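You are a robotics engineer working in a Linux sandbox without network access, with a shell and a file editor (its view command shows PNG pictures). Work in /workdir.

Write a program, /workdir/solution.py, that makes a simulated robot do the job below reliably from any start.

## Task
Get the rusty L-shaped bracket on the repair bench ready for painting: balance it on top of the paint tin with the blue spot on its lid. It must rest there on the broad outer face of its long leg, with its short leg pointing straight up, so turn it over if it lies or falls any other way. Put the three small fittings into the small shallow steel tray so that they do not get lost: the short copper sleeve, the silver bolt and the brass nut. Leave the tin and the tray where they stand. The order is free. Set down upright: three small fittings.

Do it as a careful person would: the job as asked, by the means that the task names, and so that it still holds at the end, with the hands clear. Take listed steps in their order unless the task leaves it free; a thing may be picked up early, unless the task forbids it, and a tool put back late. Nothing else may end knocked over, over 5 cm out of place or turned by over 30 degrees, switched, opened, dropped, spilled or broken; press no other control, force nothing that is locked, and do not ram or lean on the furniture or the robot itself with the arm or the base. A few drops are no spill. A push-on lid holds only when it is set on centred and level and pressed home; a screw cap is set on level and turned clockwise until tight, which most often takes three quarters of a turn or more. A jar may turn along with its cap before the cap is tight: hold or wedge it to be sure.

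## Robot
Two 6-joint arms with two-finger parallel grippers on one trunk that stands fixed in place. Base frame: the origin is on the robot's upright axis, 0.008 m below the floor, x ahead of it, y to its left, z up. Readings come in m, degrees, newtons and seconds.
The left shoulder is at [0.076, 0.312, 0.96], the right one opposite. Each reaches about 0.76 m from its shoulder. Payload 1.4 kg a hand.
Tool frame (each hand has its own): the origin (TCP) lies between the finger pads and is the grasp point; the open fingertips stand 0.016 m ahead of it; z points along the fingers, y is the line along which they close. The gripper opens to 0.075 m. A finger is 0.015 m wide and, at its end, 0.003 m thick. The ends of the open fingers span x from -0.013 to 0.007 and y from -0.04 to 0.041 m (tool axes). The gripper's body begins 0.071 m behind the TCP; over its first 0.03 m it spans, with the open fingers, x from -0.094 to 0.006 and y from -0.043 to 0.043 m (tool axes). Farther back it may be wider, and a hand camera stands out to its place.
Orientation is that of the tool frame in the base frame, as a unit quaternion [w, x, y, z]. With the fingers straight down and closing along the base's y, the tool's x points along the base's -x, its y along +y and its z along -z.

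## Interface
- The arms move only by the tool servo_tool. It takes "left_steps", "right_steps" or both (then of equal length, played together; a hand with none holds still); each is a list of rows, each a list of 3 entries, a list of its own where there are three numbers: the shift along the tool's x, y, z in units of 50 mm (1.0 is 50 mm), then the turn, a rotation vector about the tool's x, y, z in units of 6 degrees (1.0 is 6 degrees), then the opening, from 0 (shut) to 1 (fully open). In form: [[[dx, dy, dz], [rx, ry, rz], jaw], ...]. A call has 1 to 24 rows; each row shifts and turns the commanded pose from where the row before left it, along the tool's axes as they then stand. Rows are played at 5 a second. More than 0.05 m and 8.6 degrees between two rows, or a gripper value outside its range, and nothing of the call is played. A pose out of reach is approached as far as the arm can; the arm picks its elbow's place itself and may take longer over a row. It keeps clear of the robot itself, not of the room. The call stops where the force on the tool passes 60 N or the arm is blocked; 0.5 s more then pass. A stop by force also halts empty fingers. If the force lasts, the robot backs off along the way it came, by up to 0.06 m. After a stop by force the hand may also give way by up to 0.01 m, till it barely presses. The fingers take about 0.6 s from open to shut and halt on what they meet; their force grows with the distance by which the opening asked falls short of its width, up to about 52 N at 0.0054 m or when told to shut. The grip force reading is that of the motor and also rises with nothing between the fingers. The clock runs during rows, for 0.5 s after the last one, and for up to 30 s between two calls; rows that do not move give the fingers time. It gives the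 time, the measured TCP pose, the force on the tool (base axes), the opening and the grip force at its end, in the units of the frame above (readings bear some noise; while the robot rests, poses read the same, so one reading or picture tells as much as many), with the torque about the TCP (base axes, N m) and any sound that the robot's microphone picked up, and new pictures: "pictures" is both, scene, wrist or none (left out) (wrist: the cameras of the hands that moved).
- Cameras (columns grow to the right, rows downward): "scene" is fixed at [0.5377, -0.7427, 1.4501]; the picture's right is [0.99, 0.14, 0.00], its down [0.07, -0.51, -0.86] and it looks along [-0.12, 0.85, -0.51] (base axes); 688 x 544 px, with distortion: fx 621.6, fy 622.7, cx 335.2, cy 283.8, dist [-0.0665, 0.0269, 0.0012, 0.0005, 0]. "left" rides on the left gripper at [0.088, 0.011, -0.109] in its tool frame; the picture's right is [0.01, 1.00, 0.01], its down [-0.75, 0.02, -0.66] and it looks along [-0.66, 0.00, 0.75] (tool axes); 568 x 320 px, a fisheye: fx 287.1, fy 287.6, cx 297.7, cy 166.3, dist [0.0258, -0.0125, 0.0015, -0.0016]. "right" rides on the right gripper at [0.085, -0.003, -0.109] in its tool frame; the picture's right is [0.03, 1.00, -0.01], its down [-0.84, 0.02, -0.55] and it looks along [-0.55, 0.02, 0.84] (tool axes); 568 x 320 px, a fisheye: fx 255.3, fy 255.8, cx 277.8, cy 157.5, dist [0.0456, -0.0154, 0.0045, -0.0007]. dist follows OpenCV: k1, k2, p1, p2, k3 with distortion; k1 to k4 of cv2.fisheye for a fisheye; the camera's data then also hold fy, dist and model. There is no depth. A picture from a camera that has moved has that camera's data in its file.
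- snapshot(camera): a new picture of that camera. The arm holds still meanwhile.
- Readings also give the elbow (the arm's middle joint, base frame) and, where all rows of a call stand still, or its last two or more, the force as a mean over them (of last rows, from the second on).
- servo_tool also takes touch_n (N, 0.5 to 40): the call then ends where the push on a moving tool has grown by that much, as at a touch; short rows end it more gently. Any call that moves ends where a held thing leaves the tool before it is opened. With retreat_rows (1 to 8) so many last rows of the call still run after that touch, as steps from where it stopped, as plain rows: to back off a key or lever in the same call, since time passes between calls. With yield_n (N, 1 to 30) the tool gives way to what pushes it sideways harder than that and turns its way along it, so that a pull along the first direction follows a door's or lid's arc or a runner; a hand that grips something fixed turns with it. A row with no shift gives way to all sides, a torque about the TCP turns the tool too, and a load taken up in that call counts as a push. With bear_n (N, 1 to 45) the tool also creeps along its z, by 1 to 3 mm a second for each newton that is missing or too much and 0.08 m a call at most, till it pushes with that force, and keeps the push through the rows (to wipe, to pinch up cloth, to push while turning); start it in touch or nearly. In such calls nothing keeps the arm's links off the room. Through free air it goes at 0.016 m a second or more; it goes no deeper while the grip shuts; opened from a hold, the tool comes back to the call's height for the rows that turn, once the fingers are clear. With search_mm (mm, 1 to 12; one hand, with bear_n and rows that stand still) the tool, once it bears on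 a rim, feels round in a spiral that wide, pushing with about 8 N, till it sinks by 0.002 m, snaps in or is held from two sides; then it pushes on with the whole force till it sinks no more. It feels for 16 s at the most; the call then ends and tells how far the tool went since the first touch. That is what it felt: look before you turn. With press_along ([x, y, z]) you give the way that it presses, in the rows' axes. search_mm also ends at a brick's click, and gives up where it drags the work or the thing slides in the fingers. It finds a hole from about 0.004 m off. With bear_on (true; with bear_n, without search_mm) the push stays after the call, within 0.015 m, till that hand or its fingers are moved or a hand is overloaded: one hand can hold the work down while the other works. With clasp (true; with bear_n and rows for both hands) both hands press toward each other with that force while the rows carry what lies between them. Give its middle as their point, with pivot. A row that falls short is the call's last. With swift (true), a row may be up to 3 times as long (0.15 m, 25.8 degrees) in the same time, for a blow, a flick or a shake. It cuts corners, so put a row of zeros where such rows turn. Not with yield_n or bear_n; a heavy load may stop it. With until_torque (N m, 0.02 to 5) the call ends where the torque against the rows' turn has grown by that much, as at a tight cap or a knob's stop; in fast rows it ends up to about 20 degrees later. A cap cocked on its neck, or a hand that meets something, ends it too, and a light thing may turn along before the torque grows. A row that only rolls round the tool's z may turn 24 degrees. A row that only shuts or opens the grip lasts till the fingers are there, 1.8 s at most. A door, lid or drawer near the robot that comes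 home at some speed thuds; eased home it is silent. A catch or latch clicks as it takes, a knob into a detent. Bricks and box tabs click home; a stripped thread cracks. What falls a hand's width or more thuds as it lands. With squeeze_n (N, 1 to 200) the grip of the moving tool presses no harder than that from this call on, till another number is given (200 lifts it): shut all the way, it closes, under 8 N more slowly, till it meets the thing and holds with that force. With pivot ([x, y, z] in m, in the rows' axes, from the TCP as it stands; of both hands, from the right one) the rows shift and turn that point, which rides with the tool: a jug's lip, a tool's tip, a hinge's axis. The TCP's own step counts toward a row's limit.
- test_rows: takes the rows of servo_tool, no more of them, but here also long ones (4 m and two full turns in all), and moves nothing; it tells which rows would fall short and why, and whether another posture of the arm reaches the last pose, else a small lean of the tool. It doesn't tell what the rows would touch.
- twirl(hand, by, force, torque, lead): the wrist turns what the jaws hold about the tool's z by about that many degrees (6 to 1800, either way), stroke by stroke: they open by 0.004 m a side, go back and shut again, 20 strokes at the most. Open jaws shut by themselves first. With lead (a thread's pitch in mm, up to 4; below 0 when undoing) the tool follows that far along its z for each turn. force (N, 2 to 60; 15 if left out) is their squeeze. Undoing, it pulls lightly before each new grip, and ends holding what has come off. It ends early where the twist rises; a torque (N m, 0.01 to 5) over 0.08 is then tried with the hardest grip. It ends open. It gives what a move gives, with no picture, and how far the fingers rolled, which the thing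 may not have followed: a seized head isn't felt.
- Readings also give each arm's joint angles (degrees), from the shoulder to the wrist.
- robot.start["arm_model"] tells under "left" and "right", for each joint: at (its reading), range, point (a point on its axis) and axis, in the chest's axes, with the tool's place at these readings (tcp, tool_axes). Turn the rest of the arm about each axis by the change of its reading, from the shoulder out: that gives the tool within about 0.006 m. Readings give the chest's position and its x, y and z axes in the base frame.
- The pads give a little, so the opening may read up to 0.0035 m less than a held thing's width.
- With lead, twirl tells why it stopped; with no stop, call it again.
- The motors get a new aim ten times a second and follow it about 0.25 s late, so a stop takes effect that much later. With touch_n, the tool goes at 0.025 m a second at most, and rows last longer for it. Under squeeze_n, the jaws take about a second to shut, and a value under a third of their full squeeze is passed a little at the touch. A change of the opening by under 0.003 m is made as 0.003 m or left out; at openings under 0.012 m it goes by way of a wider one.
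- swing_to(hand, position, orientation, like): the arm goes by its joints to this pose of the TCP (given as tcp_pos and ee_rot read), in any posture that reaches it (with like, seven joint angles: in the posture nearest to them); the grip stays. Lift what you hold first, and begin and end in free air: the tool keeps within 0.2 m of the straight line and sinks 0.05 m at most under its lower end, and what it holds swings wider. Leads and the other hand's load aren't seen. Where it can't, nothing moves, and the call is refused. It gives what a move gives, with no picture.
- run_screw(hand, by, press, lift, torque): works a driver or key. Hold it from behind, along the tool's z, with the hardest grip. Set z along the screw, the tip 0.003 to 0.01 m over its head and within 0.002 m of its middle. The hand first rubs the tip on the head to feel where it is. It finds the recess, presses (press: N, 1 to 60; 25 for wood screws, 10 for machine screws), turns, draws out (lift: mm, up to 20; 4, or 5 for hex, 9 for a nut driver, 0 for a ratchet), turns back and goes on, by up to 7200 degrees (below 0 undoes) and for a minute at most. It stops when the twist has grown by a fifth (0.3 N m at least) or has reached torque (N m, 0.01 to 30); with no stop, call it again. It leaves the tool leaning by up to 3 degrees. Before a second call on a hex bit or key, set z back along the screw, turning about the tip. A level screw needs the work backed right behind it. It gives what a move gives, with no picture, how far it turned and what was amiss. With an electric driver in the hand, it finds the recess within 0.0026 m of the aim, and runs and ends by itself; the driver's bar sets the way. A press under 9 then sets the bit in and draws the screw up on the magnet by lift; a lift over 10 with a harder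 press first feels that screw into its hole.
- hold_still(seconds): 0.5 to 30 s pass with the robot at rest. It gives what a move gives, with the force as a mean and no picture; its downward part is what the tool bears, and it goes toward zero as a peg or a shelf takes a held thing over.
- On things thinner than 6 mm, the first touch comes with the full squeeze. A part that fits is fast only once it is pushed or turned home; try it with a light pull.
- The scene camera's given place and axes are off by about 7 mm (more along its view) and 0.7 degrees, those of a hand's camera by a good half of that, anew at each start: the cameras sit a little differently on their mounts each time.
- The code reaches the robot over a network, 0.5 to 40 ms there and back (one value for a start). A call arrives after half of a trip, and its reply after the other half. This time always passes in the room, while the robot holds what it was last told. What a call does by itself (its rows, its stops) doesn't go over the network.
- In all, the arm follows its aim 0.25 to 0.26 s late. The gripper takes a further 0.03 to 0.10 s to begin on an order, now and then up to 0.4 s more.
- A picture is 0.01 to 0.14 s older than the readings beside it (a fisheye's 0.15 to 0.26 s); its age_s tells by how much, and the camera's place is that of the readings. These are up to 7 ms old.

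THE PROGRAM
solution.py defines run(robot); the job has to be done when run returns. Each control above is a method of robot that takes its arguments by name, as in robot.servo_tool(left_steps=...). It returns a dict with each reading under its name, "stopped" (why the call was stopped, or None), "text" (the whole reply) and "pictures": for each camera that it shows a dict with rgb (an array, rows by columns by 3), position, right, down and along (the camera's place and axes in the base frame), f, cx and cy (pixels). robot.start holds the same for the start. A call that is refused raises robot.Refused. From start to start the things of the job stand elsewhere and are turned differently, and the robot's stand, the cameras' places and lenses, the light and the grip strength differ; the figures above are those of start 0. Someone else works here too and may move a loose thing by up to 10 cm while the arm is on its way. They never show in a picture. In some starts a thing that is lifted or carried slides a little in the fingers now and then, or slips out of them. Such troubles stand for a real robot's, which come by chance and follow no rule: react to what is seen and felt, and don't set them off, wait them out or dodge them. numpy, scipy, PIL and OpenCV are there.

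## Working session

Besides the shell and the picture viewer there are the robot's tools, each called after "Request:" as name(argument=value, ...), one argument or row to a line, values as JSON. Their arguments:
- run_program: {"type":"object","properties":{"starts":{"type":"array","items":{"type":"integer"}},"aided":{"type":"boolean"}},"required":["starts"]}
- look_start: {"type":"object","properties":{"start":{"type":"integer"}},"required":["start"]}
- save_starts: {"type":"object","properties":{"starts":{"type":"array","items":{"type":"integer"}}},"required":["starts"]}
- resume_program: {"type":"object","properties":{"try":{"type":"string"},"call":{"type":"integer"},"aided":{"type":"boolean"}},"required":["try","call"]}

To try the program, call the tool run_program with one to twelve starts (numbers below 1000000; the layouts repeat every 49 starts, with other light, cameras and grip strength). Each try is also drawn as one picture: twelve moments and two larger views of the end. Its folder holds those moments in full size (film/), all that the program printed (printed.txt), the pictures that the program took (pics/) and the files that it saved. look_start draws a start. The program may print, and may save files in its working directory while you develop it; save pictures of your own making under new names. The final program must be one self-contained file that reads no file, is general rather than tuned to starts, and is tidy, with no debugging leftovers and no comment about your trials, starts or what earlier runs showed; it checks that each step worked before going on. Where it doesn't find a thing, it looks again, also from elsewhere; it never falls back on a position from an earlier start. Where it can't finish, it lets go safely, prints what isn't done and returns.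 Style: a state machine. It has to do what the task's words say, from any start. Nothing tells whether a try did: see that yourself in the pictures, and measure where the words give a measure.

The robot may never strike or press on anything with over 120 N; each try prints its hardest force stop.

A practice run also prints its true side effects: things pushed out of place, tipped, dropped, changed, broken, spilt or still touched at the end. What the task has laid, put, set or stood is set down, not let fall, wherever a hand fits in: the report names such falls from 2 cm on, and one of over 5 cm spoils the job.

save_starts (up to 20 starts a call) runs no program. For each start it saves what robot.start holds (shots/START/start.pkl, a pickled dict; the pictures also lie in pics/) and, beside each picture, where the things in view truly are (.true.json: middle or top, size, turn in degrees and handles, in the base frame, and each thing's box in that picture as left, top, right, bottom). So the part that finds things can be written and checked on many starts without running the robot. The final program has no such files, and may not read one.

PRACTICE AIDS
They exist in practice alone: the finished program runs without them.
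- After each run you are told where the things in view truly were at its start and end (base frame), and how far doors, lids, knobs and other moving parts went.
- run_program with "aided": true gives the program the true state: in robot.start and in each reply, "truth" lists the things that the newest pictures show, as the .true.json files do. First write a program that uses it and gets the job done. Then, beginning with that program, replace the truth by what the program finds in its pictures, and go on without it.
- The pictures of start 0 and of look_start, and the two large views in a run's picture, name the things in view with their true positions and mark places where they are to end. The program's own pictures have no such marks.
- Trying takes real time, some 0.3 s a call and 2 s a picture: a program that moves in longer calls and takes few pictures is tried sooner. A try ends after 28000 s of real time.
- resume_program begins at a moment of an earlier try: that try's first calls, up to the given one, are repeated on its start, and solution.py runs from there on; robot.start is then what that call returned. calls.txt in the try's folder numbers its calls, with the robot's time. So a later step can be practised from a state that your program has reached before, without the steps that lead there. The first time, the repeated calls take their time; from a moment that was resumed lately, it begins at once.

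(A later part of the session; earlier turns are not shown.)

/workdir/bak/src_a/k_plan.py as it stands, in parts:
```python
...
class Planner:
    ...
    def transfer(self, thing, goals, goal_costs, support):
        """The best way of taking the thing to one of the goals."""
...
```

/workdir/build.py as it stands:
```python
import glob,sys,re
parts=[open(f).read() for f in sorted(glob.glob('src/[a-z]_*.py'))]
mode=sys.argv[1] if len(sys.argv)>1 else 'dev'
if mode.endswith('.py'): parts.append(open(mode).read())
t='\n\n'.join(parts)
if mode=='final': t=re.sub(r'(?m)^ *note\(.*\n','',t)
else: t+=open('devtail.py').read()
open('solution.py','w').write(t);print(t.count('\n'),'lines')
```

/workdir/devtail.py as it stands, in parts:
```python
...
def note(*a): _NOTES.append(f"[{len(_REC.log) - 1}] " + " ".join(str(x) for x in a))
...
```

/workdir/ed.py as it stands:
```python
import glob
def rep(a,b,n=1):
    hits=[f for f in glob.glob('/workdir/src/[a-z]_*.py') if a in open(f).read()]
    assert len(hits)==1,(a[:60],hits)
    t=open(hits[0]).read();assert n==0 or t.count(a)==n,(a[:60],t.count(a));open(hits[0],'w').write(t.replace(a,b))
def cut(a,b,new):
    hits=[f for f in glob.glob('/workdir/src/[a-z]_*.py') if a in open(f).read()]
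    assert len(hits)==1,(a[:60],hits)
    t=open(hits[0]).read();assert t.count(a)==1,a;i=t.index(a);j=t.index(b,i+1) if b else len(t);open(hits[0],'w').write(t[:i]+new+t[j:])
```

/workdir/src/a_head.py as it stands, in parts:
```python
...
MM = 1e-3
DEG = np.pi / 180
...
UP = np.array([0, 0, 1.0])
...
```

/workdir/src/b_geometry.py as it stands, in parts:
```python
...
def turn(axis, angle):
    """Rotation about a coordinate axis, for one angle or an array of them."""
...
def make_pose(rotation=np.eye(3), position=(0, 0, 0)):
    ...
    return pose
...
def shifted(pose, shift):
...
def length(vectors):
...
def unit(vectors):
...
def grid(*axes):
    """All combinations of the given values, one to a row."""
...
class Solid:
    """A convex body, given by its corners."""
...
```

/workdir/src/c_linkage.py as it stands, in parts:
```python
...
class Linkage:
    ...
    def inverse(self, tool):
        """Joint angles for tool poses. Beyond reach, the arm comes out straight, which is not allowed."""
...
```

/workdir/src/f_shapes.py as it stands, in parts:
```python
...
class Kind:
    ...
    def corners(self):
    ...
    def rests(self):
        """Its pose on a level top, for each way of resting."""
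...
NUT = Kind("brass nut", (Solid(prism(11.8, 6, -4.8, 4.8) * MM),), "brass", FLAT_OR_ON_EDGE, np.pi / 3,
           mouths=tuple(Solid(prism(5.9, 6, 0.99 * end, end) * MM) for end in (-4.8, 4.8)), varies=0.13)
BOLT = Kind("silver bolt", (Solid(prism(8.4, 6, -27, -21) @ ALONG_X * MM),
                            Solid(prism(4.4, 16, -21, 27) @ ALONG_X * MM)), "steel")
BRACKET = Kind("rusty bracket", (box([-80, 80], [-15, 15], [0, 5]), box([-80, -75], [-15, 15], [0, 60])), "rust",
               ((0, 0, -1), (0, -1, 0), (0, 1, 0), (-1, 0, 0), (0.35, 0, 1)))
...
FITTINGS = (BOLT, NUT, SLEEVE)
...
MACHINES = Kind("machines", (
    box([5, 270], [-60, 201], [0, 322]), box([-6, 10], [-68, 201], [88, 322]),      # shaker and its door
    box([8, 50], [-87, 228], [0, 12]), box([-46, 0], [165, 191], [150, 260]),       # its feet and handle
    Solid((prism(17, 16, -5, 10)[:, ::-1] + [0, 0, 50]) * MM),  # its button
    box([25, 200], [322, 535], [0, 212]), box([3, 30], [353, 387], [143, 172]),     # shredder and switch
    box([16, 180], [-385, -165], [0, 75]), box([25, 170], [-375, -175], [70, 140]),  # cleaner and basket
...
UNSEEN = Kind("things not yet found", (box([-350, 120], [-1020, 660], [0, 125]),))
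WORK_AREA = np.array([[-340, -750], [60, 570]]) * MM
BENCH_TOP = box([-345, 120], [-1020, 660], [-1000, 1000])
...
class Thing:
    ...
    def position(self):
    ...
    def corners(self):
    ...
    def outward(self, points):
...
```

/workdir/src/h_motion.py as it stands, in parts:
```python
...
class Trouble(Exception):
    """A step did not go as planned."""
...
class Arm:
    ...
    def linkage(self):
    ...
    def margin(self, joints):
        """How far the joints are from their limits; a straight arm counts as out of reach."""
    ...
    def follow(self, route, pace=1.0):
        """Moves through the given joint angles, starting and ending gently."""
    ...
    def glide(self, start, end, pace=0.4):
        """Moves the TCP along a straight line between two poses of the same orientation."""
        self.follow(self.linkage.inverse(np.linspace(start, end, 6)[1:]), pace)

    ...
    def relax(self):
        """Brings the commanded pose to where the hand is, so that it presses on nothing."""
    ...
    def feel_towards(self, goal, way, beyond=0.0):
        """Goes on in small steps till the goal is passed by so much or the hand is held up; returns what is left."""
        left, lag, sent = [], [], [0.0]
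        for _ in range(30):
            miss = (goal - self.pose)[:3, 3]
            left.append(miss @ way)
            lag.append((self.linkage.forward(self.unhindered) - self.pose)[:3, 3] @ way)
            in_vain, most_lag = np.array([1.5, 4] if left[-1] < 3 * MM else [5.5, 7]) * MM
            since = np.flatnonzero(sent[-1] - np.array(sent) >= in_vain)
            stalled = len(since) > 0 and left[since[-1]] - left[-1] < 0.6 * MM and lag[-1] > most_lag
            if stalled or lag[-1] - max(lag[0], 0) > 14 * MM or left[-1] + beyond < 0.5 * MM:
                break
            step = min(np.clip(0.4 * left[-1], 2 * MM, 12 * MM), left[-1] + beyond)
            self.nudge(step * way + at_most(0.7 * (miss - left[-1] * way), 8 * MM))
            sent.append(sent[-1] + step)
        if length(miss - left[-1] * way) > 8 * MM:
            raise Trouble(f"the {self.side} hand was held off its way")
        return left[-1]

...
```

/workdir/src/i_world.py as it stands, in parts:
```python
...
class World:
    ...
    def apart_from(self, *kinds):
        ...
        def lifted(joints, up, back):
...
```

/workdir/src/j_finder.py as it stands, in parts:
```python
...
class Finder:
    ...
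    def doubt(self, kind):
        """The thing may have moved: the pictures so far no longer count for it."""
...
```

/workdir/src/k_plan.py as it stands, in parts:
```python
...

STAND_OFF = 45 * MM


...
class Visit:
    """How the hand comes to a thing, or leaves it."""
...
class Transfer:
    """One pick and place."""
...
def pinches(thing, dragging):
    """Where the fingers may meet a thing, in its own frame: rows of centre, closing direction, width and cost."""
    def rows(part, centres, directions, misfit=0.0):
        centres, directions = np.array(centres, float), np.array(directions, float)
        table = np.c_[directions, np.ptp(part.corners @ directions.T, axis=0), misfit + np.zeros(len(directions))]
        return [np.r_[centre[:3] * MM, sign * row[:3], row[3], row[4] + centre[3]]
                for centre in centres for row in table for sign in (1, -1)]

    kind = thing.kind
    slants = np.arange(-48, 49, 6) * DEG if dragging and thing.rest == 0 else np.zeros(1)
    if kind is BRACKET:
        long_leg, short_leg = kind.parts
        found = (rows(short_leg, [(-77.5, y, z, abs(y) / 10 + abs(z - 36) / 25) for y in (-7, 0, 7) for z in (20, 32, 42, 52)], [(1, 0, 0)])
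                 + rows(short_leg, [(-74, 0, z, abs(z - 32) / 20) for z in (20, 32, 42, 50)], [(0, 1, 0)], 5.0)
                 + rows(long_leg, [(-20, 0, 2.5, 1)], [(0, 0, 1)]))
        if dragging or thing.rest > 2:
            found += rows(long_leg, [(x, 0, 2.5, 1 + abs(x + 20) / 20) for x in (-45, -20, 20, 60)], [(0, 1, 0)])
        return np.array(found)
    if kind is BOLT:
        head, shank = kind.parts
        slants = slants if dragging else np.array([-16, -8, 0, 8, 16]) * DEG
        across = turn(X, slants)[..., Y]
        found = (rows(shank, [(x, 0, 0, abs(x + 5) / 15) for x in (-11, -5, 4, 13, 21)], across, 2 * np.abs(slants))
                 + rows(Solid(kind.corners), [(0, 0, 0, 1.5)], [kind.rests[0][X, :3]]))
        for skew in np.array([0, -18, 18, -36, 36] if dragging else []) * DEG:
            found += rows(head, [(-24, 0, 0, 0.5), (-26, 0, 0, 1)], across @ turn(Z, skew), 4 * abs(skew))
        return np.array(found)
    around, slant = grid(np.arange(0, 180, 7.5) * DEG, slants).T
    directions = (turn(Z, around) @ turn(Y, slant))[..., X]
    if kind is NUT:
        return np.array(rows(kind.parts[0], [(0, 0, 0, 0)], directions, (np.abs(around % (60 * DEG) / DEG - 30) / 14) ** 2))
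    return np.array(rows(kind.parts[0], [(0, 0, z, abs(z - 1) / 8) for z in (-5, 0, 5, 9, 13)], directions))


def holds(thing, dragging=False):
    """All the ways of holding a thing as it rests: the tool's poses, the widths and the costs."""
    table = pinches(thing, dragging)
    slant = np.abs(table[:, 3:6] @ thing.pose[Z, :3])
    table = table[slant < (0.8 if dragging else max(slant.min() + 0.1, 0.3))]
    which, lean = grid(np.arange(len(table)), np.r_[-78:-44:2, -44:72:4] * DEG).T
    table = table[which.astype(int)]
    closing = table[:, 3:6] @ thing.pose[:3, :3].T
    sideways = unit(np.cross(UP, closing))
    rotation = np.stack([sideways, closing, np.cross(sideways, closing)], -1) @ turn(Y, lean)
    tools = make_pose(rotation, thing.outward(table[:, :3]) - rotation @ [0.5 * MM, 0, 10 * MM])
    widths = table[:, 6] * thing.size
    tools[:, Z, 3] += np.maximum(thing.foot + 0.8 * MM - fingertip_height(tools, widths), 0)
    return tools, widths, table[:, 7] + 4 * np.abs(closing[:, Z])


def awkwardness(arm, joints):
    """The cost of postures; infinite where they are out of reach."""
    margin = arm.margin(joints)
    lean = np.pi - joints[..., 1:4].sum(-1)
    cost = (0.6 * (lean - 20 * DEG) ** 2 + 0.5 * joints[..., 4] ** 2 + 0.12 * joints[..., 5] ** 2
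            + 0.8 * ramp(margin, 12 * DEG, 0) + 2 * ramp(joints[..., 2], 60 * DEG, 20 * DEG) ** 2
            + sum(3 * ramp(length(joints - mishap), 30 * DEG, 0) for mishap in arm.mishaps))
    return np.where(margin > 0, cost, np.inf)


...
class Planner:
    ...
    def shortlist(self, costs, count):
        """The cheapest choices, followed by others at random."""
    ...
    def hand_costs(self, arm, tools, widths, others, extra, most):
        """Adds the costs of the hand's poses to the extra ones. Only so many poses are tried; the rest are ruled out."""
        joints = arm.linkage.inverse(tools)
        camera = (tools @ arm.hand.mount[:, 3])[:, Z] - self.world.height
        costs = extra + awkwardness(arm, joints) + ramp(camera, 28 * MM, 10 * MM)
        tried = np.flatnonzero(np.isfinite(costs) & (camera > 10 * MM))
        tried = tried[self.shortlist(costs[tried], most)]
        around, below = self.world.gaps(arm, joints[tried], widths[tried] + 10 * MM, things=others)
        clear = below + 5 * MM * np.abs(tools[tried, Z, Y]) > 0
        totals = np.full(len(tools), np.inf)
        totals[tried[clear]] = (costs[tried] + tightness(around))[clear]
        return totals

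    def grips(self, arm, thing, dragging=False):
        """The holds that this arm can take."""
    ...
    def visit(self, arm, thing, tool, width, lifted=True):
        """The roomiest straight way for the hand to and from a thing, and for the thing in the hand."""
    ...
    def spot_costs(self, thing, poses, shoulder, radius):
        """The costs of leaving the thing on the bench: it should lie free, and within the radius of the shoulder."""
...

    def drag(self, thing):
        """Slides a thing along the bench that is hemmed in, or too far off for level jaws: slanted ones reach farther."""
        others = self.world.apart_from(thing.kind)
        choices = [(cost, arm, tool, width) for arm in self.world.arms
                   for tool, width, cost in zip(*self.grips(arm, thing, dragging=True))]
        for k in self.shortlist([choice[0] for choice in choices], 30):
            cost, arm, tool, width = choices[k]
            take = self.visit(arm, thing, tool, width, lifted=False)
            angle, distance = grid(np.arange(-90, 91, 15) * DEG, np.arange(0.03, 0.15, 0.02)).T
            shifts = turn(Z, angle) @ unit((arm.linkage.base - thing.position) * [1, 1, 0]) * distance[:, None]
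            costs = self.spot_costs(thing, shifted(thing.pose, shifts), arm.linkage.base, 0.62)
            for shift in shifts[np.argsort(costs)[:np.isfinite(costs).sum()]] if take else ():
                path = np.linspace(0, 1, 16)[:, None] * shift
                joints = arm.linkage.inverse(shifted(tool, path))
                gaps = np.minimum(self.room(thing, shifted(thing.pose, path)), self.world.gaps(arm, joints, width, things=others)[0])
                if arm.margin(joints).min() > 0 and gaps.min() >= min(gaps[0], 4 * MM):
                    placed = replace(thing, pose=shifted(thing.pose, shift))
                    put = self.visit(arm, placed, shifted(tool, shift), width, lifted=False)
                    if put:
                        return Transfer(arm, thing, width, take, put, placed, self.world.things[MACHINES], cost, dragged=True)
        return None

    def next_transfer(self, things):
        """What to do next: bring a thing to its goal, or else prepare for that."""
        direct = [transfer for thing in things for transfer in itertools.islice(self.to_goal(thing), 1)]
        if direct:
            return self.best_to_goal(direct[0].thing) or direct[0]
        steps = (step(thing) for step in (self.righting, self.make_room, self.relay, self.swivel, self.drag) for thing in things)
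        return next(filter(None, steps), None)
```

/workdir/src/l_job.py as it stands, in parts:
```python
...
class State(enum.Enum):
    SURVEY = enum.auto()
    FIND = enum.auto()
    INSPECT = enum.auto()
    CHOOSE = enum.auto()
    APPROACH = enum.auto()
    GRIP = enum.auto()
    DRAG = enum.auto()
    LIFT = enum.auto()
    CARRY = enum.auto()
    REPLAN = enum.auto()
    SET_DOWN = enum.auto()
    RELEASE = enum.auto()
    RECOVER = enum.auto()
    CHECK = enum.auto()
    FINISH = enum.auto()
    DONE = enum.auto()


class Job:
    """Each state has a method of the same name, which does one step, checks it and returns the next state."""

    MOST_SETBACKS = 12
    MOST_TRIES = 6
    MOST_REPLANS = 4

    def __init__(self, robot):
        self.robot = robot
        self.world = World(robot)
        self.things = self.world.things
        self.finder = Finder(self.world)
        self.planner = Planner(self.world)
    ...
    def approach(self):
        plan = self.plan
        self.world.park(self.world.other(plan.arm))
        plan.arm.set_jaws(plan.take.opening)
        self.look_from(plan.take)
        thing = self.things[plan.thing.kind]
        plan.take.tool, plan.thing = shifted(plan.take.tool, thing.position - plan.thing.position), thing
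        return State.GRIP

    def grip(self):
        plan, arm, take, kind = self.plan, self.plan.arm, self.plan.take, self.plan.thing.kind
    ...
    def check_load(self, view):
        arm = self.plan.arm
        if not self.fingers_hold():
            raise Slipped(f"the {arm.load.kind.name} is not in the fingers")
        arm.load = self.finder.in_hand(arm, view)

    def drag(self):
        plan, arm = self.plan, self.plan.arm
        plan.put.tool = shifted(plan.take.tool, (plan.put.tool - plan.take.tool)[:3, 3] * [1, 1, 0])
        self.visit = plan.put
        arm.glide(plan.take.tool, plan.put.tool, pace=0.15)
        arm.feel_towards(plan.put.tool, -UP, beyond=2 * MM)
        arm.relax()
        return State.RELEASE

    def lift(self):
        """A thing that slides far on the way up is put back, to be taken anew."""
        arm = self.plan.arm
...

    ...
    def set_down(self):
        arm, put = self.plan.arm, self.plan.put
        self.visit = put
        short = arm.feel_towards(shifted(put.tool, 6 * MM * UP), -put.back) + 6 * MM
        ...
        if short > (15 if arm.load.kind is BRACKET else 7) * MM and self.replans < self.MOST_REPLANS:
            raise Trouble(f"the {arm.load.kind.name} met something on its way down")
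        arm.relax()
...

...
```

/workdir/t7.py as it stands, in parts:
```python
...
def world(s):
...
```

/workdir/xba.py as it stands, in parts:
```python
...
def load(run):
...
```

View /workdir/v/a.png

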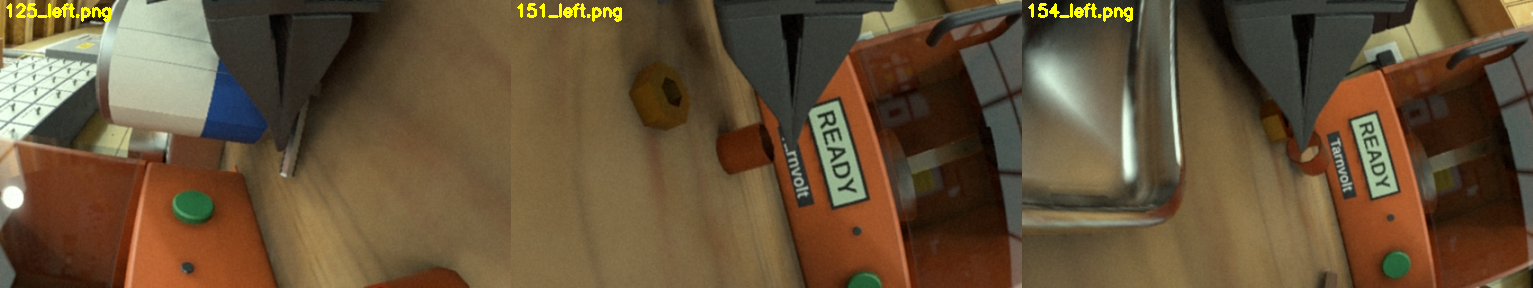

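```bash
cd /workdir && cat > te.py <<'E'
from ed import *
rep('''[1.5, 4] if left[-1] < 3 * MM else [5.5, 7])''','''[1.5, 4] if left[-1] < 3 * MM else [8, 11])''')
rep('''max(lag[0], 0) > 14 * MM''','''max(lag[0], 0) > 18 * MM''')
rep('''[[-340, -750], [60, 570]]''','''[[-340, -780], [130, 570]]''')
rep('''    slants = np.arange(-48, 49, 6) * DEG if dragging and thing.rest == 0 else np.zeros(1)
''','')
cut('''        head, shank = kind.parts
''','''    if kind is NUT:
        return np.array(rows''','''        slants = np.array([-16, -8, 0, 8, 16]) * (2 if dragging else 1) * DEG
        centres = [(x, 0, 0, abs(x + 5) / 15) for x in (-11, -5, 4, 13, 21)]
        return np.array(rows(kind.parts[1], centres, turn(X, slants)[..., Y], 2 * np.abs(slants))
                        + rows(Solid(kind.corners), [(0, 0, 0, 1.5)], [kind.rests[0][X, :3]]))
    around = np.arange(0, 180, 7.5) * DEG
    directions = turn(Z, around)[..., X]
''')
rep('''table[slant < (0.8 if dragging else max(slant.min() + 0.1, 0.3))]''','''table[slant < max(slant.min() + 0.1, 0.6 if dragging and thing.kind is BOLT else 0.3)]''')
rep('''def awkwardness(arm, joints):''','''def presses(thing, shoulder):
    """The same for laying the shut fingers flat on top of a fitting. So the hand reaches farthest."""
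    if thing.kind is BOLT:
        along = np.array([-12, -4, 4, 12, 20]) * MM
        spots, costs = thing.outward(grid(along, [0], [0])) + BOLT.parts[1].high[Z] * UP, np.abs(along) / (10 * MM)
    else:
        spots, costs = np.array([[*thing.position[:2], thing.corners[:, Z].max()]]), np.zeros(1)
    spot, overlap, aside, pitch, roll = grid(np.arange(len(spots)), np.array([6, 10, 14]) * MM, np.arange(-30, 31, 6) * DEG,
                                             np.arange(54, 75, 2) * DEG, [-90 * DEG, 90 * DEG]).T
    x, y, _ = thing.position - shoulder
    rotation = turn(Z, np.arctan2(y, x) + aside) @ turn(Y, np.pi - pitch) @ turn(Z, roll)
    tools = make_pose(rotation, spots[spot.astype(int)] + rotation[..., Z] * (overlap - 16 * MM)[:, None] + 3 * MM * UP)
    return tools, np.zeros(len(tools)), costs[spot.astype(int)] + (3.5 - overlap / (4 * MM)) ** 2


def awkwardness(arm, joints):''')
rep('''        around, below = self.world.gaps(arm, joints[tried], widths[tried] + 10 * MM, things=others)
        clear = below + 5 * MM * np.abs(tools[tried, Z, Y]) > 0
''','''        spare = np.minimum(2 * widths[tried], 10 * MM)
        around, below = self.world.gaps(arm, joints[tried], widths[tried] + spare, things=others)
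        clear = below + spare / 2 * np.abs(tools[tried, Z, Y]) > 0
''')
cut('''    def drag(self, thing):
        """Slides''','''    def next_transfer''','''    def best_slide(self, arm, thing, tool, width):
        """The straight shift along the bench that leaves the thing best placed, and the cost of that place."""
        directions = turn(Z, np.arange(-90, 91, 15) * DEG) @ unit((arm.linkage.base - thing.position) * [1, 1, 0])
        shifts = (directions[:, None] * np.arange(0, 0.125, 0.008)[:, None]).reshape(-1, 3)
        joints, poses = arm.linkage.inverse(shifted(tool, shifts)), shifted(thing.pose, shifts)
        gaps, _ = self.world.gaps(arm, joints, width, things=self.world.apart_from(thing.kind))
        room = self.room(thing, poses)
        clear = (gaps >= min(gaps[0], 10 * MM)) & (room >= min(room[0], 4 * MM)) & (arm.margin(joints) > 0)
        clear = np.logical_and.accumulate(clear.reshape(len(directions), -1), 1).ravel() & (length(shifts) > 0.02)
        costs = np.where(clear, self.spot_costs(thing, poses, arm.linkage.base, 0.62), np.inf)
        return shifts[costs.argmin()], costs.min()

    def touch(self, arm, thing, tool):
        """The roomiest straight way for the shut fingers to and from the top of a thing."""
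        def room(back):
            joints = arm.linkage.inverse(shifted(tool, np.linspace(HOVER * UP, STAND_OFF * back, 8)))
            gaps, _ = self.world.gaps(arm, joints, 0.0, things=self.world.apart_from(thing.kind))
            return (gaps.min() > MM and arm.margin(joints).min() > 0) * np.minimum(gaps, 15 * MM).sum()

        back = max((unit(UP - share * tool[:3, Z]) for share in (0.4, 0.0, 1.0, 2.5)), key=room)
        return Visit(tool, back, 0.0) if room(back) > 0 else None

    def drag(self, thing):
        """Slides a thing along the bench that is hemmed in, or too far off to be lifted."""
        choices, transfers = [], []
        for arm in self.world.arms:
            choices += [(cost, arm, tool, width) for tool, width, cost in zip(*self.grips(arm, thing, dragging=True))]
            if thing.kind in FITTINGS:
                tools, widths, costs = presses(thing, arm.linkage.base)
                costs = self.hand_costs(arm, tools, widths, self.world.apart_from(thing.kind), costs, 900)
                choices += [(cost, arm, tool, 0.0) for tool, cost in zip(tools, costs) if np.isfinite(cost)]
        for k in self.shortlist([choice[0] for choice in choices], 24):
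            cost, arm, tool, width = choices[k]
            shift, spot_cost = self.best_slide(arm, thing, tool, width)
            placed = replace(thing, pose=shifted(thing.pose, shift))
            take, put = (self.visit(arm, there, hand, width, lifted=False) if width else self.touch(arm, there, hand)
                         for there, hand in ((thing, tool), (placed, shifted(tool, shift))))
            if take and put and np.isfinite(spot_cost):
                transfers.append(Transfer(arm, thing, width, take, put, placed, self.world.things[MACHINES], cost + spot_cost, True))
        return min(transfers, key=lambda transfer: transfer.cost, default=None)

''')
rep('''STAND_OFF = 45 * MM
''','''STAND_OFF = 45 * MM     # from this distance the hand goes straight to a place
HOVER = 6 * MM          # from this height it goes straight down
''')
rep('''    GRIP = enum.auto()
''','''    GRIP = enum.auto()
    PRESS = enum.auto()
''')
rep('''        return State.GRIP

''','''        return State.GRIP if plan.width else State.PRESS

''')
cut('''    def drag(self):
        plan, arm''','''    def lift(self)''','''    def lower(self, visit):
        """Goes in over a place and then down till the hand is held up; returns how far above the place that is."""
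        arm, self.visit = self.plan.arm, visit
        short = arm.feel_towards(shifted(visit.tool, HOVER * UP), -visit.back)
        short = short + HOVER if short > MM else arm.feel_towards(visit.tool, -UP, beyond=10 * MM)
        note("down", round(short / MM, 1), (visit.tool - arm.pose)[:3, 3] / MM, arm.reply[arm.side + "_ft_force"])
        return short

    def press(self):
        kind = self.plan.thing.kind
        self.finder.doubt(kind)
        if self.lower(self.plan.take) > 9 * MM:
            raise Trouble(f"the hand was held up on its way to the {kind.name}")
        return State.DRAG

    def drag(self):
        plan, arm = self.plan, self.plan.arm
        plan.put.tool = shifted(plan.take.tool, (plan.put.tool - plan.take.tool)[:3, 3] * [1, 1, 0])
        self.visit = plan.put
        bearing = 0.0 if plan.width else -8 * MM * UP
        arm.glide(shifted(plan.take.tool, bearing), shifted(plan.put.tool, bearing), pace=0.12)
        arm.feel_towards(plan.put.tool, -UP, beyond=2 * MM)
        arm.relax()
        return State.RELEASE

''')
cut('''        arm, put = self.plan.arm, self.plan.put
''','''            raise Trouble(f"the {arm.load.kind.name} met something''','''        arm = self.plan.arm
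        if self.lower(self.plan.put) > (15 if arm.load.kind is BRACKET else 7) * MM and self.replans < self.MOST_REPLANS:
''')
rep('''        self.follow(self.linkage.inverse(np.linspace(start, end, 6)[1:]), pace)''','''        self.follow(self.linkage.inverse(np.linspace(start, end, 6)), pace)''')
rep('MOST_TRIES = 6','MOST_TRIES = 10')
E
python te.py && python build.py dev && python t7.py 14 15 19 28 35 40 | cut -c1-330
```

```text
2156 lines
14 53s nut0L w20 p28 s0 o26/26 c4.2 | bra0R w5 p36 s0 o26/26 c0.5 | DRAG bol0L w0 p54 s-54 o0/0 c0.9 | bol0L w54 p32 s0 o21/16 c7.0 | DRAG sle0L w0 p54 s54 o0/0 c1.8 | sle0L w23 p46 s0 o26/26 c4.2
15 50s nut0L w20 p16 s0 o26/26 c3.9 | sle0L w23 p40 s0 o26/10 c3.5 | bra0R w30 p46 s0 o26/26 c5.3 FAIL ['silver bolt']
19 42s nut0L w20 p48 s0 o26/10 c8.5 | sle0L w23 p58 s0 o26/26 c6.4 | bra0R w5 p66 s0 o26/26 c2.8 | DRAG bol0L w0 p62 s62 o0/0 c2.1 | bol0L w9 p48 s0 o26/10 c4.1
28 47s nut0L w20 p40 s0 o26/26 c3.6 | sle0L w23 p32 s0 o26/10 c3.2 | bra0R w5 p54 s0 o26/26 c0.7 | DRAG bol0L w0 p64 s-64 o0/0 c5.3 | bol0L w9 p50 s-16 o26/16 c6.8
35 46s nut0L w20 p40 s0 o26/26 c3.6 | sle0L w23 p40 s0 o26/16 c3.4 | bra0R w5 p46 s0 o26/26 c0.5 | DRAG bol0L w0 p56 s56 o0/0 c11.0 | bol0L w9 p36 s0 o26/26 c3.3
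40 42s nut0L w20 p40 s0 o26/26 c3.5 | bra0R w30 p68 s0 o26/26 c9.3 | DRAG bol0L w0 p62 s-62 o0/0 c2.4 | bol0L w9 p52 s16 o26/10 c9.9 | DRAG sle0L w0 p68 s-68 o0/0 c3.5 | sle0L w23 p50 s0 o26/16 c2.8
```

```bash
cd /workdir && ls && wc -l src/*
```

```text
bak
build.py
dev.py
devtail.py
ed.py
handpics.pkl
mkx.py
mont.py
pics
runs
shots
show.py
snap.py
solution.py
src
start0
summ.py
t0.py
t1.py
t10.py
t11.py
t12.py
t13.py
t14.py
t15.py
t16.py
t17.py
t18.py
t19.py
t19b.py
t2.py
t20.py
t3.py
t4.py
t5.py
t6.py
t7.py
t8.py
t9.py
ta.py
te.py
v
x1.py
x2.py
x3.py
xba.py
xfit.py
xlib.py
xshow.py
xtruth.py
    28 src/a_head.py
    96 src/b_geometry.py
    71 src/c_linkage.py
   148 src/d_camera.py
   155 src/e_calib.py
   144 src/f_shapes.py
   249 src/g_vision.py
   191 src/h_motion.py
   158 src/i_world.py
   182 src/j_finder.py
   363 src/k_plan.py
   314 src/l_job.py
  2099 total
```

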